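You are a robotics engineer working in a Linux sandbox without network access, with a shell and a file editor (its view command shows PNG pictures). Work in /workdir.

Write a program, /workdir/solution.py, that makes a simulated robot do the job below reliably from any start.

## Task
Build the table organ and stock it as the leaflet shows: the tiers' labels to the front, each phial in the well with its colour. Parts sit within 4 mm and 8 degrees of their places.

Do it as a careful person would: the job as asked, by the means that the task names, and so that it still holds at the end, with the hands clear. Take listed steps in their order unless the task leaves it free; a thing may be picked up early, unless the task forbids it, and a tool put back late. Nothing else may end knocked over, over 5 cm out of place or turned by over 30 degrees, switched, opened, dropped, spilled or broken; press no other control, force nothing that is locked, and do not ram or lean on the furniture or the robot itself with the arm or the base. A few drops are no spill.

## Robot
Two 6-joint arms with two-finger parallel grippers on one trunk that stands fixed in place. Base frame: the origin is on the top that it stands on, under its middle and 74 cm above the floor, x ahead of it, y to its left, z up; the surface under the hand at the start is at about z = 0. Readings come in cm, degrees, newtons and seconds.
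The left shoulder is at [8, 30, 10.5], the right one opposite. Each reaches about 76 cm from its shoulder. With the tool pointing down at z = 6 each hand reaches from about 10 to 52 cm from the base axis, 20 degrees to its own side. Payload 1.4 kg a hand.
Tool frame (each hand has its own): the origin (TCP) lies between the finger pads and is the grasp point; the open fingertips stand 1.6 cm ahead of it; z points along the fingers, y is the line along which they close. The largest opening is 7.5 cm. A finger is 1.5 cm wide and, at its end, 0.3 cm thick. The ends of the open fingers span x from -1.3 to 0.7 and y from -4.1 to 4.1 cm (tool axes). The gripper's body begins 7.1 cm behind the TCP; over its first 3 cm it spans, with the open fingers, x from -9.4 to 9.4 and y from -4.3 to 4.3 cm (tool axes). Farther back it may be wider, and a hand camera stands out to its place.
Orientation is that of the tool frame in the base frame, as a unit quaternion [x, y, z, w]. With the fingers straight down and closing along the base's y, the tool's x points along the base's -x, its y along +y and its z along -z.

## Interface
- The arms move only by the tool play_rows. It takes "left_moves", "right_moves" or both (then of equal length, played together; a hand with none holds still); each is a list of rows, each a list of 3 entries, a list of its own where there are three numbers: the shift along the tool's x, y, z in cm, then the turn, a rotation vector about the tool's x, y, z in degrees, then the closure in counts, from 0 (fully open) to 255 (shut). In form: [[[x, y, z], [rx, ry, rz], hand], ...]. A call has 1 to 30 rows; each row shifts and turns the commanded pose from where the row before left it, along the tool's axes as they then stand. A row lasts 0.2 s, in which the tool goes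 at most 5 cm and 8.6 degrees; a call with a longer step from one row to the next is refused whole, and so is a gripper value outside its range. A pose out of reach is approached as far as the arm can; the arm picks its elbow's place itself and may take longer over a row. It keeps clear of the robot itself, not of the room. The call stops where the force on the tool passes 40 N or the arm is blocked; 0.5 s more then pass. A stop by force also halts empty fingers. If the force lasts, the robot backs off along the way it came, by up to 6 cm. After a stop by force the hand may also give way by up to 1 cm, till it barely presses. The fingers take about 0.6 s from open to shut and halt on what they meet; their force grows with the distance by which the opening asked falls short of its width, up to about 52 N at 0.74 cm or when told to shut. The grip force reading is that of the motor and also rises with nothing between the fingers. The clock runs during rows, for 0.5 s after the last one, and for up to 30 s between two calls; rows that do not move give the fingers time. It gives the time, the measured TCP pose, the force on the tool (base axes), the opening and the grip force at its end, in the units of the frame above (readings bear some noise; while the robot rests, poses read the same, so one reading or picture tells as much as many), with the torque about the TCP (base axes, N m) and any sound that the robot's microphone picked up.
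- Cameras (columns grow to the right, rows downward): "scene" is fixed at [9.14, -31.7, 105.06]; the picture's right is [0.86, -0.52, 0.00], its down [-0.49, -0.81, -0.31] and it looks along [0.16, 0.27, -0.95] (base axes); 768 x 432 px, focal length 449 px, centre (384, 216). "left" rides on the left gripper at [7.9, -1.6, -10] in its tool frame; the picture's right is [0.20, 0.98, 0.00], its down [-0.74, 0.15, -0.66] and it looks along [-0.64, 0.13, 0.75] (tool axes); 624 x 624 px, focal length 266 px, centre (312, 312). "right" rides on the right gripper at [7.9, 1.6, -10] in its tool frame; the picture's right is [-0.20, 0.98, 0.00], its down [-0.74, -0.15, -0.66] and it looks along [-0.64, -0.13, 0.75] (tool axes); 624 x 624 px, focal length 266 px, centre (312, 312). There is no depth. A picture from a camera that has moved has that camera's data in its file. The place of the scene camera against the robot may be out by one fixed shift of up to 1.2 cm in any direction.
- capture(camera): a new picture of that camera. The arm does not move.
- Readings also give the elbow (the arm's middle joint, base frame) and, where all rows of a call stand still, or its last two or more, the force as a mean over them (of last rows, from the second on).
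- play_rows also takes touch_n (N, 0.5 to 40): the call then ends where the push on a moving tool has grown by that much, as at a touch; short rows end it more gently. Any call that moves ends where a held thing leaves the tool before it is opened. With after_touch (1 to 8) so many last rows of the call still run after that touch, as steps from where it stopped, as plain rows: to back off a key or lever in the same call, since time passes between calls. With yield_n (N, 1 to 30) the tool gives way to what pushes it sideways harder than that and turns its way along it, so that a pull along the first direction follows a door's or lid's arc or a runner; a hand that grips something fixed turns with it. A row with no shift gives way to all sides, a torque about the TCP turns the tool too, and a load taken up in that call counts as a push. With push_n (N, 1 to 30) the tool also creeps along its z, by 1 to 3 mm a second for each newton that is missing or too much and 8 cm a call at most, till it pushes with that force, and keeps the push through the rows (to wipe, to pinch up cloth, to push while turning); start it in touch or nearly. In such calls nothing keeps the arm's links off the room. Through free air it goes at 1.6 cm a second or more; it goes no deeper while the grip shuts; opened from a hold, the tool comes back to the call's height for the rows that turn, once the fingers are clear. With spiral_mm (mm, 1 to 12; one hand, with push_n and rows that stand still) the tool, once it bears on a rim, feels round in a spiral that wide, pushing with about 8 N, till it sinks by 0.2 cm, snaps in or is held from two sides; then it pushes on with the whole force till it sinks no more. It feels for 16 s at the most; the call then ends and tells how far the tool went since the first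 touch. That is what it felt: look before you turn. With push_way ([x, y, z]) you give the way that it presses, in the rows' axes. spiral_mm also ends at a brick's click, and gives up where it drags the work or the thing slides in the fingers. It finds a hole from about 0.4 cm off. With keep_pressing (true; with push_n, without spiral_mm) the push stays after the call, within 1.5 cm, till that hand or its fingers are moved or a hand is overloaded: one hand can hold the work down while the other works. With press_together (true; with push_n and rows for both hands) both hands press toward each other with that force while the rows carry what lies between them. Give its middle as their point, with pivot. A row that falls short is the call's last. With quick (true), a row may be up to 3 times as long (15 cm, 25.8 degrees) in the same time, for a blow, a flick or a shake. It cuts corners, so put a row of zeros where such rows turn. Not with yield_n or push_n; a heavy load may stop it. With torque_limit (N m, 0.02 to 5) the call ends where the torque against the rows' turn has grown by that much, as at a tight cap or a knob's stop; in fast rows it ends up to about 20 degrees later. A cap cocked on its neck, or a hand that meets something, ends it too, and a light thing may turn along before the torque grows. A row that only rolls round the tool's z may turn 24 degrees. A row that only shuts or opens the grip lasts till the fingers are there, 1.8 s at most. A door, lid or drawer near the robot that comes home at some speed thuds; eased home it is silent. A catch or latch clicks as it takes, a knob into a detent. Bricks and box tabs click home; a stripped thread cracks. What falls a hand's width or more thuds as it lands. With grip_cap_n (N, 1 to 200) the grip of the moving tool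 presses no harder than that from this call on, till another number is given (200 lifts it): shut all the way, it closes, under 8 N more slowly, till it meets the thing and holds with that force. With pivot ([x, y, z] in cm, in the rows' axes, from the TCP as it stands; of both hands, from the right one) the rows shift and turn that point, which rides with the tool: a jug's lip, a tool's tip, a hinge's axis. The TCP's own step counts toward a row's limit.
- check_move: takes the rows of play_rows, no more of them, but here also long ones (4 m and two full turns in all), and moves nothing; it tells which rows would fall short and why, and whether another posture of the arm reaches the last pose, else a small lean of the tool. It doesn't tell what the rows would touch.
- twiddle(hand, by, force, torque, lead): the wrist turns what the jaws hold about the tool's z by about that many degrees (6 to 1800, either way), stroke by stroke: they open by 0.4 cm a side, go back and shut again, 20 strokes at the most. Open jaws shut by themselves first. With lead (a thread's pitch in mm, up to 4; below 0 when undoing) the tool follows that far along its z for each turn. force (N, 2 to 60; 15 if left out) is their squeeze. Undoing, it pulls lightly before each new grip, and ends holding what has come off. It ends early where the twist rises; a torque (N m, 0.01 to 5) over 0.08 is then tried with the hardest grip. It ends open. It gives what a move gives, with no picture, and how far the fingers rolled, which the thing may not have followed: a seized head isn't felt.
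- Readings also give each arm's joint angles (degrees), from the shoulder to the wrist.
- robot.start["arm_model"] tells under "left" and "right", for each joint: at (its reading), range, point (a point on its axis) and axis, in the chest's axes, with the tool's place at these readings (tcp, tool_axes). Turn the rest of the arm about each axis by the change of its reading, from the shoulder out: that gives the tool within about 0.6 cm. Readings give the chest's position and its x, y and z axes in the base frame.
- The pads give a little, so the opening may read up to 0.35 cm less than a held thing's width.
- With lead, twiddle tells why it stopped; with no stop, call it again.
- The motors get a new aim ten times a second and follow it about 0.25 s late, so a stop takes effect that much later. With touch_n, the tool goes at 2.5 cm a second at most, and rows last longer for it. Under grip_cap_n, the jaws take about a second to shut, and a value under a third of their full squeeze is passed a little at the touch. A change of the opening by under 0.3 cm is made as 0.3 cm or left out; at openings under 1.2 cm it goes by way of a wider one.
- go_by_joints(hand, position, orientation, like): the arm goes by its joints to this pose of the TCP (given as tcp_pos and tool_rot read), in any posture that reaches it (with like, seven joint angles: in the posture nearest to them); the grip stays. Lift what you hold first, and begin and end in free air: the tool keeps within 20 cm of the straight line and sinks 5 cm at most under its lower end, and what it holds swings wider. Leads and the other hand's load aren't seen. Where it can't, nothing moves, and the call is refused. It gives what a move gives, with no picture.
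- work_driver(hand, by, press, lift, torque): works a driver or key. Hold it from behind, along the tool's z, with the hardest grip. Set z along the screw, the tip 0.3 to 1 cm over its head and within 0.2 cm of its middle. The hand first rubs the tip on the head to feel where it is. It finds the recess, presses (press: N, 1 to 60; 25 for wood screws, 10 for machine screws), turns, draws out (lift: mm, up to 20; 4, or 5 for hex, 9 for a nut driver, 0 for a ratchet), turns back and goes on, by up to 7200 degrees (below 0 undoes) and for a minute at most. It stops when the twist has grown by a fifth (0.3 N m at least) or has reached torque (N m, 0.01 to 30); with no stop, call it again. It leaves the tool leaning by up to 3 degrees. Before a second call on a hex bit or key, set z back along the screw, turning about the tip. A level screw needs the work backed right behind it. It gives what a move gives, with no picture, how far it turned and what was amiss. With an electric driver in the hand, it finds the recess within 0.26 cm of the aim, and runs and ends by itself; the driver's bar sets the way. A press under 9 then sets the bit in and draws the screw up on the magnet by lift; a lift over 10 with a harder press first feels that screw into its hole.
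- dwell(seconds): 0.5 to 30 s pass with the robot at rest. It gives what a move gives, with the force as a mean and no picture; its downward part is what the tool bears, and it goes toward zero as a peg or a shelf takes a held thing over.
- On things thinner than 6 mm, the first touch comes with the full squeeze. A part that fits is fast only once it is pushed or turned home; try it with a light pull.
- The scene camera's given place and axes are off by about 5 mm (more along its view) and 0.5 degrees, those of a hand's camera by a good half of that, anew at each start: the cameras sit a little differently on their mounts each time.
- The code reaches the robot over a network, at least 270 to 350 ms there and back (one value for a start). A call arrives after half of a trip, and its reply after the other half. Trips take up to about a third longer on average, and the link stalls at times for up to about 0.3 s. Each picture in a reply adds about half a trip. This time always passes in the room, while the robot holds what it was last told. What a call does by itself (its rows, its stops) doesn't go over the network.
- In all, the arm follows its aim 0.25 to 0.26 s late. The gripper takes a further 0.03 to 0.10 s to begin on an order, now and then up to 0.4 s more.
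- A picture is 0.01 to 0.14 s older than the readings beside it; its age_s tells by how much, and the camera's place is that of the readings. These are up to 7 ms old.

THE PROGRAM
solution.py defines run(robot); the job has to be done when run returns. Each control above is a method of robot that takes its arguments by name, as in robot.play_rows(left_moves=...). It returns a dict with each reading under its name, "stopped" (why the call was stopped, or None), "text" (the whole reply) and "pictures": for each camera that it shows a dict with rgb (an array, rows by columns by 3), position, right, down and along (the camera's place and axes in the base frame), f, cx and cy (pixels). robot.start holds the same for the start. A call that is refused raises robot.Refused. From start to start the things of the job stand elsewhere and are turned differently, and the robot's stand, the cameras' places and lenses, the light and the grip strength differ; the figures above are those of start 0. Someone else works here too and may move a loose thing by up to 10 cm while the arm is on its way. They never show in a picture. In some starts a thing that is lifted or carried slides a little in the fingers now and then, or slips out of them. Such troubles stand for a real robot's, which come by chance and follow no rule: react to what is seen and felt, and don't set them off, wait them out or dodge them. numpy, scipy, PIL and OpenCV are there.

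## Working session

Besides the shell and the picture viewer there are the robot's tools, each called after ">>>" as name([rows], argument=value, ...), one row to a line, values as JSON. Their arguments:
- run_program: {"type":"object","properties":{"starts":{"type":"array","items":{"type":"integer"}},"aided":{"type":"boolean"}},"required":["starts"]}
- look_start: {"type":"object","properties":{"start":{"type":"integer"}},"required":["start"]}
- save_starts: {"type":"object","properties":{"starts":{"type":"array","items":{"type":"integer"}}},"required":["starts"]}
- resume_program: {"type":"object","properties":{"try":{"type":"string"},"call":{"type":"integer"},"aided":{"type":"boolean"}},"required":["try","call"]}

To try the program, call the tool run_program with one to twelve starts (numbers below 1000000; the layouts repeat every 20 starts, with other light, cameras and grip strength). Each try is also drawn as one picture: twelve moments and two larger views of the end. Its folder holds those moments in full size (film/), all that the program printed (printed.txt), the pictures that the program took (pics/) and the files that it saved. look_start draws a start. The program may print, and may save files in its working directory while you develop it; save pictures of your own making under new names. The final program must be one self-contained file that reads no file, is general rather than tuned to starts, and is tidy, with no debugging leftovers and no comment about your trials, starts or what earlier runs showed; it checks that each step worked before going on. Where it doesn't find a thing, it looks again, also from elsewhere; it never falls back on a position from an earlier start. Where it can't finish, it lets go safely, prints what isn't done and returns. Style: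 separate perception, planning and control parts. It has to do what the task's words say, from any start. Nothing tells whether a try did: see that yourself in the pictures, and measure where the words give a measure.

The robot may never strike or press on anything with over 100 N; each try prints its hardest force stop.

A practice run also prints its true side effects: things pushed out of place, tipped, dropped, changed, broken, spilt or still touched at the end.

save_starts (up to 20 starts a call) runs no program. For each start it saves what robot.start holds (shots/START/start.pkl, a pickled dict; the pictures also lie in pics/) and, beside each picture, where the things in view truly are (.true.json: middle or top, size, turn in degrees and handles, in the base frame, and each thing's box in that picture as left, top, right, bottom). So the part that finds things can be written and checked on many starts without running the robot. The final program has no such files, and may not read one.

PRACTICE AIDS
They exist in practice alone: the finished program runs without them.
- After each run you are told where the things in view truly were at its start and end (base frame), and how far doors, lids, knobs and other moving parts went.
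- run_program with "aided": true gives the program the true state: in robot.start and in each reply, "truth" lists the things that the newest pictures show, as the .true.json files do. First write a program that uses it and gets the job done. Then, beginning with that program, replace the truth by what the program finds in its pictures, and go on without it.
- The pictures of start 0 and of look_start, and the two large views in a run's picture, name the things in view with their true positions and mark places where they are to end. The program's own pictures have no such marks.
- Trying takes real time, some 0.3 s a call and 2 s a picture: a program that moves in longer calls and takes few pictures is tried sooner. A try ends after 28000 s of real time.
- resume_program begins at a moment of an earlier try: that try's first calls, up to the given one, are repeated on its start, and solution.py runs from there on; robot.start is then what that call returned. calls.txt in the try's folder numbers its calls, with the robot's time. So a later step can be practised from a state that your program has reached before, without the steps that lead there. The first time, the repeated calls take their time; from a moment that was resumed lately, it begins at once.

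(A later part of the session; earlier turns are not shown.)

```bash
cd /workdir && sed -n 620,1060p solution.py
```

```text
        self.errors[SAG] = (0, 0.33, -0.16, 1.14, 4.4, 0.1)
        self.load = self.other = None
        self.read(start)
        self.seen_at = self.joints
        view = start["pictures"][name]
        self.size = np.array(view["rgb"].shape[1::-1])
        self.focal, self.centre = view["f"], np.array([view["cx"], view["cy"]]) - 0.5
        axes = np.transpose([view["right"], view["down"], view["along"]])
        self.mount = inverse(self.reading) @ frame(axes, view["position"])

    SLACK_SPREAD = np.array([0.04, 0.05, 0.05, 0.1, 0.1, 0.12])
    PRIOR = np.r_[spread(0.3, 0.3), 0.3, 0.4, 0.4, 0.7, 0.7, 2.5,
                  0.01, 0.15, 0.15, 0.4, 1.0, 0.3, spread(0.3, 0.25), SLACK_SPREAD]

    def read(self, reply):
        rotation = Rotation.from_quat(reply[self.name + "_tool_rot"]).as_matrix()
        self.reading = frame(rotation, reply[self.name + "_tcp_pos"])
        self.joints = self.linkage.backward(self.reading)
        self.width = reply[self.name + "_gripper_width"]

    def tool(self, joints=None, errors=None):
        """Where the tool truly is at these joint readings."""
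        joints = self.joints if joints is None else joints
        errors = self.errors if errors is None else errors
        sag = errors[..., SAG] * self.linkage.gravity_levers(joints)
        foot = shift(*self.linkage.foot)
        return (nudge(foot, errors[..., BASE]) @ inverse(foot)
                @ self.linkage.forward(joints + errors[..., JOINTS] + errors[..., SLACK] + sag))

    def camera(self, errors=None):
        errors = self.errors if errors is None else errors
        return self.tool(errors=errors) @ nudge(self.mount, errors[..., MOUNT])

    def joints_for(self, tool, rounds=3):
        """The joint readings at which the tool truly has this pose."""
        joints = self.linkage.backward(tool)
        for _ in range(rounds):
            aim = self.linkage.forward(joints) @ inverse(self.tool(joints)) @ tool
            joints = self.linkage.backward(aim)
        return joints

    def reading_for(self, tool):
        return self.linkage.forward(self.joints_for(tool))


class Thing:
    def __init__(self, name, slot):
        self.name, self.shape = name, KIT[name]
        self.slots = slice(slot, slot + 6)
        self.local = None       # pose in the base frame, or in the tool frame while it is held
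        self.holder = None
        self.missed = False     # the last good view of its place didn't show it
        self.false_alarms = 0   # how often it was missed, and then found in its old place
        self.fell_at = None     # where it was lost, till it is found again and seen from close by
        self.seated = False
        self.label_votes = 0    # a tier: views that bear out which face has the label
        self.cap_tones = []     # a phial: the most vivid tone of its cap, view by view

    @property
    def pose(self):
        return self.holder.tool() @ self.local if self.holder else self.local

    @property
    def last_place(self):
        """Where a missing thing was last known to be, or None."""
        return self.pose[:3, 3] if self.missed and self.fell_at is None else self.fell_at

    @property
    def paints(self):
        return np.array([COLOURS[self.name] if paint == "own" else paint for paint in self.shape.paints])


class View:
    """A hand camera at a pose, and the part of its picture that the hand leaves free."""

    def __init__(self, arm):
        self.arm, self.camera = arm, arm.camera()
        self.size, self.focal, self.centre = arm.size, arm.focal, arm.centre
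        self.other_hand = arm.other.tool()
        covered = np.zeros(self.size[::-1], np.uint8)
        lens = nudge(arm.mount, arm.errors[MOUNT])
        balls = hand_balls(arm.width, arm.sign)
        fingers = balls[balls[:, 3] == 0, :3]
        for way in (-1, 1):
            for piece in (fingers[:, Z] > -1.5, fingers[:, Z] < -1.3):
                outline = self.project(fingers[piece & (way * fingers[:, Y] >= 0)], lens)
                cv2.fillConvexPoly(covered, cv2.convexHull(outline.astype(np.int32)), 1)
        covered[int(self.project(np.array([[0.6, 0, -6.2]]), lens)[0, 1]):] = 1
        self.free = cv2.dilate(covered, np.ones((11, 11), np.uint8)) == 0
        self.free[:3] = self.free[-3:] = self.free[:, :3] = self.free[:, -3:] = False

    def project(self, points, camera=None):
        seen = carry(inverse(self.camera if camera is None else camera), points)
        return self.centre + self.focal * seen[..., :2] / np.maximum(seen[..., 2:], 0.3)

    def cells(self, pixels):
        """Row and column indices; what is outside of the picture lands on its border."""
        cells = np.clip(pixels + 0.5, 0, self.size - 1).astype(int)
        return cells[..., 1], cells[..., 0]

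    def normals(self, points, tangents, camera=None):
        along = self.project(points + 0.02 * tangents, camera) - self.project(points, camera)
        return unit(along)[..., ::-1] * [1, -1]

    def edge_samples(self, shape, pose, spacing=4):
        """The shape's edge samples, thinned to lie about so many pixels apart."""
        camera = inverse(pose) @ self.camera
        points, tangents = shape.edges_from(camera[:3, 3])
        apart = length(self.project(points + STEP * tangents, camera) - self.project(points, camera))
        kept = np.arange(len(points)) * 0.618034 % 1 < apart / spacing
        return points[kept], tangents[kept]

    def outline_of(self, shape, pose):
        """The edge samples that would show if nothing else were in the way."""
        points = self.edge_samples(shape, pose)[0]
        return points[~shape.hides((inverse(pose) @ self.camera)[:3, 3], points)]


def tone_of(rgb):
    """Colours in the terms of PAINTS."""
    return np.log(rgb + 25) @ np.float32([[1 / 3, 1, 0], [1 / 3, -1, -1], [1 / 3, 0, 1]])


def paint_miss(tones, name):
    """How unlike the paint the tones are, in standard deviations; gloss and shade may pale or deepen it."""
    brightness, hue = PAINTS[name][0], np.float32(PAINTS[name][1:])
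    depth = np.clip(tones[..., 1:] @ hue / (hue @ hue), 0.7, 1.2)
    return np.hypot((tones[..., 0] - brightness) / 0.4, length(tones[..., 1:] - depth[..., None] * hue) / 0.1)


class EdgeField:
    """For eight directions: how much of an edge lies at or near each pixel."""

    def __init__(self, sharp, free):
        self.maps, self.free = {0: sharp * free}, free

    def blurred(self, reach):
        if reach not in self.maps:
            disc = cv2.getStructuringElement(cv2.MORPH_ELLIPSE, (reach + 1, reach + 1))
            self.maps[reach] = np.array([cv2.GaussianBlur(cv2.dilate(sharp, disc), (0, 0), reach / 2)
                                         for sharp in self.maps[0]]) * self.free
        return self.maps[reach]

    def near(self, cells, normals, reach):
        return self.blurred(reach)[(self.direction(normals), *cells)] / 255

    def without(self, cells, normals, free):
        """The field with these edges rubbed out."""
        known = np.zeros_like(self.maps[0])
        for aside in (-1, 0, 1):
            known[((self.direction(normals) + aside) % 8, *cells)] = 1
        disc = cv2.getStructuringElement(cv2.MORPH_ELLIPSE, (5, 5))
        return EdgeField(self.maps[0] >> 2 * np.array([cv2.dilate(each, disc) for each in known]), free)

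    @staticmethod
    def direction(normals):
        return np.rint(np.arctan2(normals[..., 1], normals[..., 0]) * 8 / np.pi).astype(int) % 8


class Picture(View):
    """A picture taken by a hand camera, with the edges and paints in it."""

    def __init__(self, rgb, arm):
        super().__init__(arm)
        self.rgb = cv2.GaussianBlur(rgb.astype(np.float32), (0, 0), 0.6)
        self.tones = tone_of(self.rgb)
        self.paint_maps, self.explained, self.matched = {}, {}, {}

    @cached_property
    def edges(self):
        levels = cv2.GaussianBlur(np.log(self.rgb + 25), (0, 0), 0.7)
        gx, gy = cv2.Sobel(levels, -1, 1, 0) / 8, cv2.Sobel(levels, -1, 0, 1) / 8
        xx, xy, yy = (gx * gx).sum(2), (gx * gy).sum(2), (gy * gy).sum(2)
        slopes = [np.sqrt(abs(xx * c * c + 2 * xy * c * s + yy * s * s))
                  for c, s in np.float32([(np.cos(a), np.sin(a)) for a in np.arange(8) * np.pi / 8])]
        maps = [np.tanh(np.maximum(slopes[i] - 1.5 * slopes[i - 4] - 0.004, 0) / 0.04) for i in range(8)]
        return EdgeField((255 * np.array(maps)).astype(np.uint8), self.free)

    def paint_map(self, name):
        if name not in self.paint_maps:
            likeness = np.exp(-0.5 * paint_miss(self.tones, name) ** 2)
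            self.paint_maps[name] = (255 * likeness).astype(np.uint8)
        return self.paint_maps[name]

    def seek(self, pose, root, points, tangents):
        """Twists of the pose that bring the edge samples, which ride on it, onto edges; best first.

        The twists that are tried spread as the root times a normal variable.
        """
        pixels = self.project(points)
        _, patch, crowd = np.unique(pixels // 40, axis=0, return_inverse=True, return_counts=True)
        chosen = np.argsort(RANDOM.random(len(points)) * crowd[patch.ravel()])[:250]
        normals, points = self.normals(points[chosen], tangents[chosen]), carry(inverse(pose), points[chosen])

        def moved(draws):
            return self.project(points, inverse(nudge(pose, draws @ root.T)) @ self.camera)

        def rate(draws, reach):
            cells = self.cells(moved(draws))
            return (self.edges.near(cells, normals, reach).mean(1) / (self.free[cells].mean(1) + 0.1)
                    - 0.001 * length(draws) ** 2)

        axes = np.eye(root.shape[1])
        slopes = (moved(0.01 * axes) - pixels[chosen]).reshape(len(axes), -1) / 0.01
        metric = slopes @ slopes.T / len(points)
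        blur = np.sqrt(np.trace(metric))
        if blur < 1.5:
            return np.zeros((1, 6))
        draws = 1.6 * RANDOM.normal(size=(int(np.clip(2 * blur ** 3, 300, 10000)), len(axes)))
        for reach, kept in [(8, 150), (8, 80)] * bool(blur > 6) + [(4, 40), (4, 16), (2, 8), (2, 4)]:
            whiten = np.linalg.cholesky(metric / reach ** 2 + axes)
            draws = draws[best_apart(draws @ whiten, rate(draws, reach), kept, 1.5)]
            near = np.repeat(draws, 1200 // kept, 0)
            draws = np.vstack([draws, near + 0.4 * RANDOM.normal(size=near.shape) @ np.linalg.inv(whiten)])
        return draws[best_apart(draws @ whiten, rate(draws, 2), 4 if blur > 6 else 1, 3)] @ root.T

    def edges_across(self, pixels, normals, reach):
        """Offsets and strengths of the five strongest edges along each normal."""
        offsets = np.arange(-reach - 1, reach + 1.01, 0.5)
        profile = 0
        for aside in (-1, 0, 1):
            at = (pixels + aside * normals[:, ::-1] * [1, -1])[:, None] + offsets[:, None] * normals[:, None]
            profile = profile + cv2.remap(self.rgb, at.astype(np.float32), None, cv2.INTER_LINEAR,
                                          borderMode=cv2.BORDER_REPLICATE) / 3
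        slope = length(profile[:, 2:] - profile[:, :-2])
        before, here, after = slope[:, :-2], slope[:, 1:-1], slope[:, 2:]
        peak = (here >= before) & (here > after)
        places = offsets[2:-2] + peak * 0.25 * (before - after) / np.minimum(before - 2 * here + after, -1e-6)
        contrast = here / (length(profile[:, 2:-2]) + 40)
        strength = peak * contrast ** 2 / (contrast ** 2 + 0.06 ** 2)
        strongest = np.argsort(-strength, 1)[:, :5]
        return np.take_along_axis(places, strongest, 1), np.take_along_axis(strength, strongest, 1)


class EdgeMatch:
    """The picture's edges near a part's visible edge samples."""

    def __init__(self, picture, pose, points, tangents, reach):
        points, tangents = carry(pose, points), tangents @ pose[:3, :3].T
        pixels, normals = picture.project(points), picture.normals(points, tangents)
        depth = carry(inverse(picture.camera), points)[:, Z:]
        slope = np.c_[picture.focal * normals, -(normals * (pixels - picture.centre)).sum(1)] / depth
        slope = slope @ picture.camera[:3, :3].T
        self.jacobian = np.c_[slope, np.cross(points - pose[:3, 3], slope)]
        self.model_error = 0.02 * picture.focal / depth[:, 0]
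        self.places, self.strengths = picture.edges_across(pixels, normals, reach)

    def weigh(self, twist, tolerance):
        """Where the edges lie once the part has moved by the twist, and how sure each is."""
        miss = (self.places - (self.jacobian @ twist)[:, None]) / np.hypot(tolerance, self.model_error)[:, None]
        weights = self.strengths * np.exp(-0.5 * miss ** 2)
        total = weights.sum(1)
        return (weights * self.places).sum(1) / (total + 1e-9), total / (total + 0.25)


def best_apart(places, scores, count, apart):
    """The indices of the best scores, leaving out those whose places are close to a better one's."""
    left, chosen = np.argsort(-scores), []
    while len(left) and len(chosen) < count:
        chosen.append(left[0])
        left = left[abs(places[left] - places[left[0]]).max(1) > apart]
    return chosen


def bears_out(thing, points, found):
    """Whether enough of a thing's edge samples were found, in each of its thirds as well."""
    if thing.shape in (BOARD, LEAFLET):
        return found.mean() > MATCHED - 0.1
    along = np.ptp(thing.shape.corners, axis=0).argmax()
    third = np.digitize(points[:, along], np.linspace(*np.sort(thing.shape.corners[:, along])[[0, -1]], 4)[1:3])
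    worst = ((np.bincount(third, found) + 8) / (np.bincount(third) + 12)).min()
    needed = MATCHED - thing.shape.faint - 0.05 * min(thing.false_alarms, 3)
    return found.mean() > needed + 0.07 * thing.missed and worst > needed - 0.08


def label_line(face, z):
    """Points along a tier's front (-1) or back (1) face."""
    return np.array([(2.33 * face, y, z) for y in np.arange(-7.5, 7.6, 0.25)])


def transport(source, target):
    """Turns a twist about one point into the same motion about another."""
    matrix = np.eye(6)
    matrix[:3, 3:] = np.cross(np.eye(3), target - source).T
    return matrix


def both_axes(rotation):
    return np.kron(np.eye(2), rotation[:3, :3])


class Fit(namedtuple("Fit", "change cov found")):
    """A change of the states, their covariance after it, and how surely each edge sample was found."""

    @property
    def quality(self):
        found = np.concatenate(list(self.found.values()))
        return found.sum() / (len(found) + 4)


class World:
    """The arms and the things, with the joint uncertainty of all of them."""

    EDGE_BIAS = spread(0.02, 0.12)      # what one picture can't tell about a part's pose

    def __init__(self, start):
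        self.arms = [Arm("left", start, 0), Arm("right", start, 30)]
        self.arms[0].other, self.arms[1].other = self.arms[::-1]
        self.things = {name: Thing(name, 60 + 6 * i) for i, name in enumerate(KIT)}
        self.cov = np.diag(np.r_[Arm.PRIOR, Arm.PRIOR, np.zeros(6 * len(KIT))] ** 2)

    def __getitem__(self, name):
        return self.things[name]

    def known(self):
        return [thing for thing in self.things.values() if thing.local is not None]

    def missing(self):
        return [thing for thing in self.things.values() if thing.local is None or thing.missed]

    def layout(self):
        """The poses of the known things that no hand holds, by name."""
        return {thing.name: thing.pose for thing in self.known() if not thing.holder}

    def rename(self, things, names):
        """Swaps the names among things that are alike."""
        for thing, name in zip(things, names):
            thing.name, self.things[name] = name, thing

    def rewrite(self, slots, rows, noise):
        """Makes these states the linear function of all states that rows gives, plus noise."""
        change = np.eye(len(self.cov))
        change[slots] = rows
        self.cov = change @ self.cov @ change.T
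        self.cov[slots, slots] += np.diag(np.square(noise))

    def own_rows(self, slots):
        return np.eye(len(self.cov))[slots]

    def arm_rows(self, arm, camera):
        """The pose of the arm's camera or tool, and its twist as a function of the states."""
        probes = arm.errors + 1e-4 * np.vstack([np.zeros(30), np.eye(30)])
        poses = arm.camera(probes) if camera else arm.tool(errors=probes)
        return poses[0], twist_between(poses[0], poses[1:]).T / 1e-4 @ self.own_rows(arm.slots)

    def thing_rows(self, thing):
        if not thing.holder:
            return self.own_rows(thing.slots)
        tool, rows = self.arm_rows(thing.holder, False)
        return (transport(tool[:3, 3], thing.pose[:3, 3]) @ rows
                + both_axes(tool) @ self.own_rows(thing.slots))

    def age(self, arm):
        """The slack of a joint is drawn anew as the joint turns."""
        kept = np.exp(-abs(arm.joints - arm.seen_at) / 12 - 0.01)
        slots = slice(arm.slots.start + SLACK.start, arm.slots.stop)
        self.rewrite(slots, kept[:, None] * self.own_rows(slots), Arm.SLACK_SPREAD * np.sqrt(1 - kept ** 2))
        arm.errors[SLACK] *= kept
        arm.seen_at = arm.joints

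    def put(self, thing, pose, doubt):
        """Starts a thing afresh at this pose."""
        thing.local = inverse(thing.holder.tool()) @ pose if thing.holder else pose
        thing.missed, thing.seated, thing.label_votes, thing.cap_tones = False, False, 0, []
        self.rewrite(thing.slots, 0, doubt)

    def loosen(self, thing, doubt):
        """The thing may have moved by this much; a held one turns about the grip."""
        lever = transport(np.zeros(3), thing.local[:3, 3]) if thing.holder else np.eye(6)
        self.cov[thing.slots, thing.slots] += lever @ np.diag(doubt ** 2) @ lever.T

    def jolt(self, things, doubt):
        """The things may have been pushed about as one."""
        levers = sum(self.own_rows(thing.slots).T @ transport(things[0].pose[:3, 3], thing.pose[:3, 3])
                     for thing in things)
        self.cov += levers @ np.diag(doubt ** 2) @ levers.T

    def correct(self, change):
        for arm in self.arms:
            arm.errors += change[arm.slots]
        for thing in self.known():
            thing.local = nudge(thing.local, change[thing.slots])

    def assume(self, rows, values, doubt):
        """Takes in that rows times the states' errors has these values."""
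        gain = self.cov @ rows.T @ np.linalg.inv(rows @ self.cov @ rows.T + np.diag(np.square(doubt)))
        self.correct(gain @ values)
        self.cov -= gain @ rows @ self.cov

    def attach(self, thing, arm, held):
        """The fingers have shut on the thing, and drawn it into the plane of the pose held."""
        self.age(arm)
        tool, rows = self.arm_rows(arm, False)
        rows = self.own_rows(thing.slots) - transport(tool[:3, 3], thing.pose[:3, 3]) @ rows
        self.rewrite(thing.slots, both_axes(tool).T @ rows, np.zeros(6))
        thing.local, thing.holder, arm.load = inverse(tool) @ thing.pose, arm, thing
        thing.seated, thing.false_alarms = False, 0
        self.loosen(thing, spread((0.04, 0.5, 0.04), (3, 0.4, 3)))
        drawn = [1, 3, 5]
        about_grip = transport(thing.local[:3, 3], np.zeros(3))[drawn]
        self.assume(about_grip @ self.own_rows(thing.slots),
                    about_grip @ twist_between(thing.local, held), spread(0.08, 0.6)[drawn])

    def detach(self, thing, doubt):
        arm = thing.holder
        self.age(arm)
        self.rewrite(thing.slots, self.thing_rows(thing), doubt)
        thing.local, thing.holder, arm.load = thing.pose, None, None

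    def lose(self, thing):
        """The thing has fallen out of the hand, or has been pushed away."""
        thing.fell_at = carry(thing.pose, thing.shape.middle[None])[0]
        if thing.holder:
            thing.holder.load = None
        thing.holder, thing.local, thing.missed = None, None, False

    def visible(self, view, points, without=None):
        """Which points are in view, and hidden neither by a hand nor by a known thing."""
        seen = view.free[view.cells(view.project(points))]
        solids = [(thing.shape, thing.pose) for thing in self.known() if thing is not without]
        for shape, pose in solids + [(IDLE_HAND, view.other_hand)]:
            if seen.any():
                back = inverse(pose)
                seen[seen] = ~shape.hides((back @ view.camera)[:3, 3], carry(back, points[seen]))
        return seen

    def samples(self, view, thing):
        pose = thing.pose
        points, tangents = view.edge_samples(thing.shape, pose)
        seen = self.visible(view, carry(pose, points))
        return points[seen], tangents[seen]

    def relative_rows(self, picture, things):
        """The things' twists as the camera sees them, as a function of the states."""
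        camera, rows = self.arm_rows(picture.arm, True)
        return np.vstack([self.thing_rows(thing) - transport(camera[:3, 3], thing.pose[:3, 3]) @ rows
                          for thing in things])

    def align(self, picture, samples):
        """First guesses of the states' errors, from a search over the camera's likely poses."""
        anchor = max(samples, key=lambda thing: len(samples[thing][0]))
```

```bash
cd /workdir && sed -n 1060,1480p solution.py
```

```text
        anchor = max(samples, key=lambda thing: len(samples[thing][0]))
        rows = self.relative_rows(picture, [anchor])
        doubt = rows @ self.cov @ rows.T + np.diag(self.EDGE_BIAS ** 2)
        points = np.vstack([carry(thing.pose, samples[thing][0]) for thing in samples])
        tangents = np.vstack([samples[thing][1] @ thing.pose[:3, :3].T for thing in samples])
        twists = picture.seek(anchor.pose, np.linalg.cholesky(doubt), points, tangents)
        return twists @ np.linalg.solve(doubt, rows @ self.cov)

    def fit(self, picture, samples, change):
        """Fits the things' edges, starting from a change of the states."""
        things = list(samples)
        rows = self.relative_rows(picture, things)
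        doubt = rows @ self.cov @ rows.T + np.diag(np.tile(self.EDGE_BIAS ** 2, len(things)))
        twists = rows @ change
        poses = [thing.pose for thing in things]
        blocks = [slice(6 * i, 6 * i + 6) for i in range(len(things))]
        for tolerances in ((3, 3, 2.3, 2.3, 1.7, 1.7, 1.3), (1.3, 1, 1, 0.8, 0.8, 0.8)):
            begin = twists
            matches = [EdgeMatch(picture, nudge(pose, begin[block]), *samples[thing], 2 * tolerances[0] + 2)
                       for thing, pose, block in zip(things, poses, blocks)]
            for tolerance in tolerances:
                information, pull, found = np.zeros(doubt.shape), np.zeros(len(doubt)), {}
                for thing, match, block in zip(things, matches, blocks):
                    places, weights = match.weigh((twists - begin)[block], tolerance)
                    weighted = match.jacobian.T * weights / (1 + match.model_error ** 2)
                    information[block, block] = weighted @ match.jacobian
                    pull[block] = weighted @ (places + match.jacobian @ begin[block])
                    found[thing] = weights
                solved = np.linalg.inv(np.eye(len(doubt)) + information @ doubt)
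                twists = doubt @ solved @ pull
        gain = self.cov @ rows.T @ solved
        return Fit(gain @ pull, self.cov - gain @ information @ rows @ self.cov, found)

    def take_in(self, picture, fit, samples):
        self.correct(fit.change)
        self.cov = (fit.cov + fit.cov.T) / 2
        picture.camera = picture.arm.camera()
        picture.matched.update({thing: fit.found[thing].mean() for thing in samples})

    def slides(self, picture, thing):
        """Poses (tool frame) to which a held thing may have slid or turned between the fingers."""
        tool, pose = thing.holder.tool(), thing.pose
        across = tool[:3, Y]
        down = across[Z] * across - [0, 0, 1]
        ways = [np.r_[down, 0, 0, 0], np.r_[0.25 * np.cross(across, unit(down)), 0, 0, 0], np.r_[0, 0, 0, 0.1 * across]]
        root = transport((tool @ [0, 0, 1, 1])[:3], pose[:3, 3]) @ np.transpose(ways)
        points, tangents = picture.edge_samples(thing.shape, pose)
        shown = ~thing.shape.hides((inverse(pose) @ picture.camera)[:3, 3], points)
        shown &= carry(inverse(picture.camera) @ pose, points)[:, Z] > 2
        shown &= (abs(picture.project(carry(pose, points)) - picture.centre) < 0.6 * picture.size).all(1)
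        if shown.sum() < 12:
            return []
        twists = picture.seek(pose, root, carry(pose, points[shown]), tangents[shown] @ pose[:3, :3].T)
        return inverse(tool) @ nudge(pose, twists)

    def follow(self, picture, thing):
        """Fits a held thing: where it was, or where it has slid if that fits clearly better."""
        held, before, options = thing.local, self.cov, []
        tool, expected = thing.holder.tool(), len(self.samples(picture, thing)[0])
        for local in [held, held.copy(), *self.slides(picture, thing)]:
            thing.local, self.cov = local, before.copy()
            if local is not held:
                self.loosen(thing, SLID)
            samples = {thing: self.samples(picture, thing)}
            count = len(samples[thing][0])
            if count >= 12:
                fit = self.fit(picture, samples, np.zeros(len(before)))
                corners = thing.shape.corners
                moved = carry(tool @ nudge(local, fit.change[thing.slots]), corners) - carry(tool @ held, corners)
                unlikely = 0.01 + 0.35 / np.sqrt(count) + 0.012 * length(moved).max()
                unlikely += 0.1 * max(moved[:, Z].mean() - 0.3, 0)
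                rating = 0.45 + (fit.quality - 0.45) * min(count / max(expected, 1), 1)
                options.append((rating - unlikely * (local is not held), local, fit, samples))
        thing.local, self.cov = held, before
        if options:
            rating, local, fit, samples = max(options, key=lambda option: option[0])
            if rating > MATCHED:
                thing.local = local
                self.take_in(picture, fit, samples)

    def refit(self, picture, thing, seen, quality):
        """Tries whether a thing that fits only this well has just shifted or leant a little; returns whether."""
        before, samples = self.cov.copy(), {thing: seen}
        self.loosen(thing, TUMBLED)
        fit = max((self.fit(picture, samples, guess) for guess in self.align(picture, samples)),
                  key=lambda each: each.quality)
        if fit.quality > max(MATCHED, quality) + 0.1 and bears_out(thing, seen[0], fit.found[thing]):
            self.take_in(picture, fit, samples)
            return True
        self.cov = before
        return False

    def compare(self, picture):
        """Fits the things that stand about, and notes which of them aren't where they were."""
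        samples = {thing: self.samples(picture, thing) for thing in self.known() if not thing.holder}
        samples = {thing: seen for thing, seen in samples.items() if len(seen[0]) >= 12}
        if not samples:
            return
        fits = [self.fit(picture, samples, guess) for guess in self.align(picture, samples)]
        fit = max(fits, key=lambda each: each.quality)
        if len(fits) > 1:
            fit = self.fit(picture, samples, fit.change)
        if len(fits) > 1 and fit.quality < MATCHED - 0.05:
            return
        found = fit.found
        matched = {thing: seen for thing, seen in samples.items() if bears_out(thing, seen[0], found[thing])}
        if matched:
            fit = fit if len(matched) == len(samples) else self.fit(picture, matched, fit.change)
            self.take_in(picture, fit, matched)
        for thing, seen in samples.items():
            if thing.shape not in (BOARD, LEAFLET) and len(seen[0]) >= 45:
                if len(seen[0]) > min(250, 0.5 * len(picture.outline_of(thing.shape, thing.pose))):
                    thing.false_alarms += thing.missed and thing in matched
                    thing.missed = not (thing in matched or self.refit(picture, thing, seen, found[thing].mean()))

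    def observe(self, picture):
        """Takes a picture in, and notes in it which things it bore out."""
        arm = picture.arm
        self.age(arm)
        picture.camera = arm.camera()
        if arm.load:
            self.follow(picture, arm.load)
        self.compare(picture)
        if arm.other.load:
            self.follow(picture, arm.other.load)
        for thing in picture.matched:
            self.read_colours(picture, thing)

    def read_colours(self, picture, thing):
        if thing.shape is TIER:
            self.read_label(picture, thing)
        elif thing.shape is CREST and not thing.holder:
            self.read_collars(picture, thing)
        elif thing.shape is PHIAL and not thing.holder:
            cap = carry(thing.pose, PHIAL.spots[np.array(PHIAL.paints) == "own"])
            tones = picture.tones[picture.cells(picture.project(cap[self.visible(picture, cap)]))]
            if len(tones) >= 5:
                thing.cap_tones.append(tones[np.argsort(length(tones[:, 1:]))[-3:]].mean(0))

    def read_label(self, picture, tier):
        """The label makes one long face ripple in colour; turns the tier round if that is its back."""
        for face in (-1, 1):
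            low, middle, high = (carry(tier.pose, label_line(face, z)) for z in (0.35, 0.85, 1.35))
            height = (picture.project(high) - picture.project(low)) * picture.normals(middle, tier.pose[:3, Y])
            seen = self.visible(picture, low) & self.visible(picture, high) & (abs(height.sum(1)) > 4)
            if seen.mean() > 0.5:
                tones = picture.tones[picture.cells(picture.project(middle[seen]))]
                ripple = np.percentile(length(tones[3:] - tones[:-3]), 70)
                vote = int(ripple > 0.11) - int(ripple < 0.07)
                tier.label_votes = min(tier.label_votes - face * vote, 3)
        if tier.label_votes < 0:
            tier.local, tier.label_votes = tier.local @ turn(Z, 180), -tier.label_votes

    def read_collars(self, picture, crest):
        """The collars reach the top edge only; turns the crest over if they show at the other edge."""
        over, found = crest.pose @ shift(z=CREST.middle[Z]) @ turn(Y, 180) @ shift(z=-CREST.middle[Z]), []
        for pose in (crest.pose, over):
            points, tangents = picture.edge_samples(CREST, pose, 2)
            seen = (abs(points[:, X]) > 0.6) & (points[:, Z] > 3.1) & (abs(tangents[:, Z]) > 0.9)
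            seen &= self.visible(picture, carry(pose, points), crest)
            seen &= ~CREST.hides((inverse(pose) @ picture.camera)[:3, 3], points)
            if seen.sum() < 8:
                return
            found.append(EdgeMatch(picture, pose, points[seen], tangents[seen], 4).weigh(np.zeros(6), 1.5)[1].mean())
        if found[1] > max(found[0] + 0.3, 0.6):
            self.put(crest, over, TUMBLED / 2)

    def sort_phials(self):
        """Gives the phials the names that suit their caps best, as these were seen of late.

        The misses are squared, so that alike colours keep their order in any light.
        """
        phials, misses = [self[name] for name in WELLS], np.zeros((len(WELLS), len(WELLS)))
        for row, tones in zip(misses, (thing.cap_tones[-9:] for thing in phials)):
            if tones:
                row += np.sqrt(len(tones)) * length((np.median(tones, 0) - CAP_TONES) / (0.3, 0.1, 0.1)) ** 2
        self.rename(phials, [phials[i].name for i in linear_sum_assignment(misses)[1]])

    def sight_fingers(self, picture):
        """Finds how the camera sits on its mount, from the outline of the open fingers."""
        arm, outline = picture.arm, finger_outline(picture.arm.width)
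        twist, doubt = np.zeros(6), np.diag(spread(0.3, 0.25) ** 2)
        picture.camera = lens = nudge(arm.mount, arm.errors[MOUNT])
        for tolerance in (6, 5, 4, 3, 2, 1.5, 1, 1, 0.8):
            match = EdgeMatch(picture, nudge(np.eye(4), twist), outline.points[::2], outline.tangents[::2],
                              2 * tolerance + 2)
            begin = twist
            for _ in range(3):
                places, weights = match.weigh(twist - begin, tolerance)
                weighted = match.jacobian.T * weights
                twist = np.linalg.solve(weighted @ match.jacobian + np.linalg.inv(doubt),
                                        weighted @ (places + match.jacobian @ begin))
        if weights.mean() > MATCHED:
            rows = -transport(lens[:3, 3], np.zeros(3)) @ self.own_rows(arm.slots)[MOUNT]
            self.assume(rows[:3], twist[:3], np.full(3, 0.06))
        picture.camera = arm.camera()



# ======================================================================================
# Perception: finding things
# ======================================================================================

BEARINGS = unit(RANDOM.normal(size=(400, 3)))
FOUND = 0.78        # the rating that a pose needs


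def in_work_area(points, extra=0):
    """Which points are in front of the robot and near enough to an arm."""
    ahead, aside = points[..., X] - 6, abs(points[..., Y]) - 30
    return (ahead > 2) & (aside < 35) & (np.hypot(ahead, aside) < 59 + extra)


def in_batches(function, poses):
    """The function's values for many poses, a few thousand at a time to spare memory."""
    return np.concatenate([function(batch) for batch in np.array_split(poses, 1 + len(poses) // 3000)])


@lru_cache(maxsize=None)
def aspects(shape):
    """For each bearing from the part: edge samples, their tangents and spots that show from there."""
    def some(shown, count):
        shown = np.flatnonzero(shown) if shown.any() else np.arange(len(shown))
        return shown[((np.arange(count) + 0.5) * len(shown) / count).astype(int)]

    rows = []
    for eye in shape.middle + 30 * BEARINGS:
        points, tangents = shape.edges_from(eye)
        edges = some(~shape.hides(eye, points), 20 + int(4 * shape.radius))
        rows.append((points[edges], tangents[edges], some(~shape.hides(eye, shape.spots), 14)))
    return [np.array(column) for column in zip(*rows)]


class Search:
    """Looks for one thing in several pictures at once, by trying poses."""

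    def __init__(self, world, thing, pictures, radius=np.inf):
        self.world, self.thing, self.shape, self.pictures = world, thing, thing.shape, pictures
        self.radius = radius    # round its last place, if it has one
        self.others = [other for other in world.known() if other is not thing and not other.missed]
        self.space = Space([(other.shape, other.pose) for other in self.others])
        names, self.paint_of = np.unique(thing.paints, return_inverse=True)
        self.edges = {picture: self.unexplained(picture) for picture in pictures}
        self.paints = {picture: np.array([picture.paint_map(name) for name in names]) * self.edges[picture].free
                       for picture in pictures}

    def unexplained(self, picture):
        """The picture's edges, but for those of the known things and the leaflet's print."""
        cells, normals = [np.zeros((2, 0), int)], [np.zeros((0, 2))]
        free = picture.free.astype(np.uint8)
        for other in self.others:
            if other.shape is LEAFLET:
                sheet = carry(other.pose, LEAFLET.points)
                sheet = picture.project(sheet[carry(inverse(picture.camera), sheet)[:, Z] > 2])
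                if len(sheet):
                    cv2.fillConvexPoly(free, cv2.convexHull(sheet.astype(np.int32)), 0)
            if other not in picture.explained:
                points, tangents = picture.edge_samples(other.shape, other.pose, 2)
                points, tangents = carry(other.pose, points), tangents @ other.pose[:3, :3].T
                seen = self.world.visible(picture, points)
                picture.explained[other] = (picture.cells(picture.project(points[seen])),
                                            picture.normals(points[seen], tangents[seen]))
            cells.append(picture.explained[other][0])
            normals.append(picture.explained[other][1])
        return picture.edges.without(np.hstack(cells), np.vstack(normals), free > 0)

    def stances(self, count, tumbled):
        """Random attitudes and heights: at rest on the table, the board or the plinth, or any at all."""
        rests = np.array(self.shape.rests)
        rests = rests[RANDOM.integers(len(rests), size=count) * (RANDOM.random(count) < 0.6)]
        heights = RANDOM.choice((0, BOARD_TOP, BOARD_TOP, BOARD_TOP + PLINTH_TOP), count)
        if tumbled:
            lean = RANDOM.choice((0, 0.1, 0.5), (count, 1)) * RANDOM.normal(size=(count, 6)) * [0, 0, 0, 1, 1, 0]
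            rests = self.shape.grounded(nudge(rests, lean))
            heights = np.where(RANDOM.random(count) < 0.3, RANDOM.uniform(0, 12, count), heights)
        return shift(z=heights) @ turn(Z, RANDOM.uniform(0, 360, count)) @ rests

    def guesses(self, poses):
        """Slides each pose sideways till one of its spots lies on a pixel of that spot's paint."""
        found = []
        for picture, some in zip(self.pictures, np.array_split(poses, len(self.pictures))):
            spots = RANDOM.integers(len(self.paint_of), size=len(some))
            pixels = np.zeros((len(some), 2))
            busy = self.edges[picture].blurred(8).max(0) / 255
            for paint, likeness in enumerate(self.paints[picture]):
                sums = np.cumsum((likeness * busy) ** 2)
                drawn = self.paint_of[spots] == paint
                cells = np.searchsorted(sums, sums[-1] * RANDOM.random(drawn.sum()))
                pixels[drawn] = np.transpose(np.unravel_index(cells, likeness.shape)[::-1])
            rays = np.c_[(pixels - picture.centre) / picture.focal, np.ones(len(some))] @ picture.camera[:3, :3].T
            offsets = carry(some, self.shape.spots[spots, None])[:, 0] - picture.camera[:3, 3]
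            slides = rays * offsets[:, Z:] / np.minimum(rays[:, Z:], -0.01) - offsets
            found.append(shift(*slides.T[:2]) @ some)
        return np.concatenate(found)

    def rough(self, poses, reach=None):
        """Scores by the paints, and with a reach by the edges too, as if nothing stood in the way."""
        points, tangents, spots = aspects(self.shape)
        back, paint, edge = inverse(poses), np.array([[0], [0.5]]), np.array([[0], [0.5]])
        for picture in self.pictures:
            cameras, free = back @ picture.camera, self.edges[picture].free
            bearing = (np.float32(cameras[:, :3, 3] - self.shape.middle) @ np.float32(BEARINGS.T)).argmax(1)
            cells = picture.cells(picture.project(self.shape.spots[spots[bearing]], cameras))
            likeness = self.paints[picture][(self.paint_of[spots[bearing]], *cells)] / 255
            paint = paint + [likeness.mean(1), free[cells].mean(1)]
            if reach:
                normals = picture.normals(points[bearing], tangents[bearing], cameras)
                cells = picture.cells(picture.project(points[bearing], cameras))
                edge = edge + [self.edges[picture].near(cells, normals, reach).mean(1), free[cells].mean(1)]
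        return edge[0] / edge[1] + 0.6 * paint[0] / paint[1]

    def possible(self, poses, sunk=0.0):
        """Which poses keep the part in the searched area, near a support and at most so deep in it."""
        middles = carry(poses, self.shape.middle[None])[:, 0]
        inside = in_work_area(middles, 18 * (self.shape is LEAFLET))
        if self.thing.last_place is not None:
            inside &= length((middles - self.thing.last_place)[:, :2]) < self.radius
        if self.others:
            gaps = self.space.gap(poses[inside], np.c_[self.shape.core, 0 * self.shape.core[:, 0]])
            inside[inside] = (gaps > -sunk) & ((gaps < 2.2) | (self.shape is LEAFLET))
        return inside

    def floats(self, pose, within=0.45):
        """Whether the part lacks something to rest on, at any side of its centre."""
        shape = self.shape
        if shape is LEAFLET or not self.others:
            return False
        balls = np.vstack([shape.hull, np.c_[shape.points, 0 * shape.points[:, 0]], shape.outlines])
        points = carry(pose, balls[:, :3])
        touching = points[self.space.gap(shift(*points.T), np.zeros((1, 4))) - balls[:, 3] < within]
        reach = (touching - carry(pose, shape.centre[None]))[:, :2] @ BEARINGS[:, :2].T
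        return (reach.max(0, initial=-np.inf) < -0.5).any()

    def distinct(self, poses, scores, count, apart):
        """The best poses, with none close to a better one."""
        corners = np.sort(carry(poses, self.shape.corners), 1)
        corners = corners.mean(1, keepdims=True) if self.shape.round else corners
        left, chosen = np.argsort(-scores), []
        while len(left) and len(chosen) < count:
            chosen.append(left[0])
            left = left[(abs(corners[left] - corners[left[0]]).max((1, 2)) > apart)
                        | (poses[left, :3, Z] @ poses[left[0], :3, Z] < 0.9)]
        return poses[chosen]

    def jitter(self, poses, scale):
        """Random neighbours; they turn about the part's middle."""
        middle = shift(*self.shape.middle)
        return nudge(poses @ middle, scale * RANDOM.normal(size=poses.shape[:-2] + (6,))) @ inverse(middle)

    def climb(self, poses, scale, count, rate):
        """Moves each pose to the best of its neighbours."""
        tried = self.jitter(np.repeat(poses[:, None], count, 1), scale * (np.arange(count) > 0)[:, None])
        scores = rate(tried.reshape(-1, 4, 4)).reshape(-1, count)
        return tried[np.arange(len(poses)), scores.argmax(1)], scores.max(1)

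    def rater(self, pose):
        """A function that rates the edges and paints at poses near this one, by what shows of it."""
        shown = []
        for picture in self.pictures:
            points, tangents = picture.edge_samples(self.shape, pose, 5)
            both = np.vstack([points, self.shape.spots])
            seen = self.world.visible(picture, carry(pose, both), self.thing)
            seen &= self.edges[picture].free[picture.cells(picture.project(carry(pose, both)))]
            seen &= ~self.shape.hides((inverse(pose) @ picture.camera)[:3, 3], both)
            edges, spots = np.split(seen, [len(points)])
            normals = picture.normals(points[edges], tangents[edges], inverse(pose) @ picture.camera)
            shown.append((picture, points[edges], normals, np.flatnonzero(spots)))

        def rate(poses, reach):
            edge, paint = 0, 0
            for picture, points, normals, spots in shown:
                cameras = inverse(poses) @ picture.camera
                edge += self.edges[picture].near(picture.cells(picture.project(points, cameras)),
                                                 normals, reach).sum(-1)
                cells = picture.cells(picture.project(self.shape.spots[spots], cameras))
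                paint += self.paints[picture][(self.paint_of[spots], *cells)].sum(-1) / 255
            return (edge / (sum(len(each[1]) for each in shown) + 2 * self.shape.radius),
                    paint / (sum(len(each[3]) for each in shown) + 2))
        return rate

    def best(self, tumbled, seeds=(), rating=FOUND):
        """The pose that fits best, or None if none fits well."""
        shape = self.shape
        scale = spread(1, 60 / shape.radius) * (0.6 if tumbled else np.array([1, 1, 0, 0, 0, 1]))
        poses = self.guesses(self.stances((20000 if shape.round else 60000) * (1 + tumbled), tumbled))
        poses = poses[in_batches(partial(self.possible, sunk=0.5 * tumbled), poses)]
        if not len(poses):
            return None
        poses = poses[np.argsort(-in_batches(self.rough, poses))[:8000 * (1 + tumbled)]]
        scores = in_batches(partial(self.rough, reach=8), poses)
        poses = np.array([*self.distinct(poses, scores, 120 * (1 + tumbled), 1.5), *seeds])
        for step, reach, kept in ((0.7, 8, 80), (0.5, 8, 50), (0.4, 4, 30), (0.25, 4, 15), (0.2, 4, 6)):
            for _ in range(1 + 2 * tumbled):
                poses, scores = self.climb(poses, step * scale, 30, lambda some: self.rough(some, reach))
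            scores = (scores + self.upright(poses)) * self.possible(poses, step * tumbled)
            if tumbled and reach < 8:
                scores -= [0.2 * self.floats(pose, 0.45 + 2 * step) for pose in poses]
            poses = self.distinct(poses, scores, kept * (1 + tumbled), 0.7)
        best = (rating, None)
        for pose in poses:
            for steps in (((0.3, 4), (0.2, 4), (0.15, 2)), ((0.1, 2), (0.07, 2), (0.05, 2))) * (1 + tumbled):
                rate = self.rater(pose)
                for step, reach in steps:
                    pose = self.climb(pose[None], step * scale, 60,
                                      lambda some: np.dot((1, 0.4), rate(some, reach)))[0][0]
            edge, paint = rate(pose, 2)
            score = edge + 0.4 * paint - 0.2 * self.floats(pose)
            if edge > 0.55 and score > rating and self.possible(pose[None])[0]:
                best = max(best, (score + self.upright(pose), pose), key=lambda each: each[0])
        return best[1]

    @staticmethod
    def upright(poses):
        """A bonus for standing the right way up."""
        return 0.1 * (poses[..., Z, Z] > 0.8)


def anchor(world, picture):
    """Looks for the plinth; if it shows, it tells where the board is and how the camera is turned."""
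    plinth, board = world["plinth"], world["board"]
    seen = Search(world, plinth, [picture]).best(True)
```

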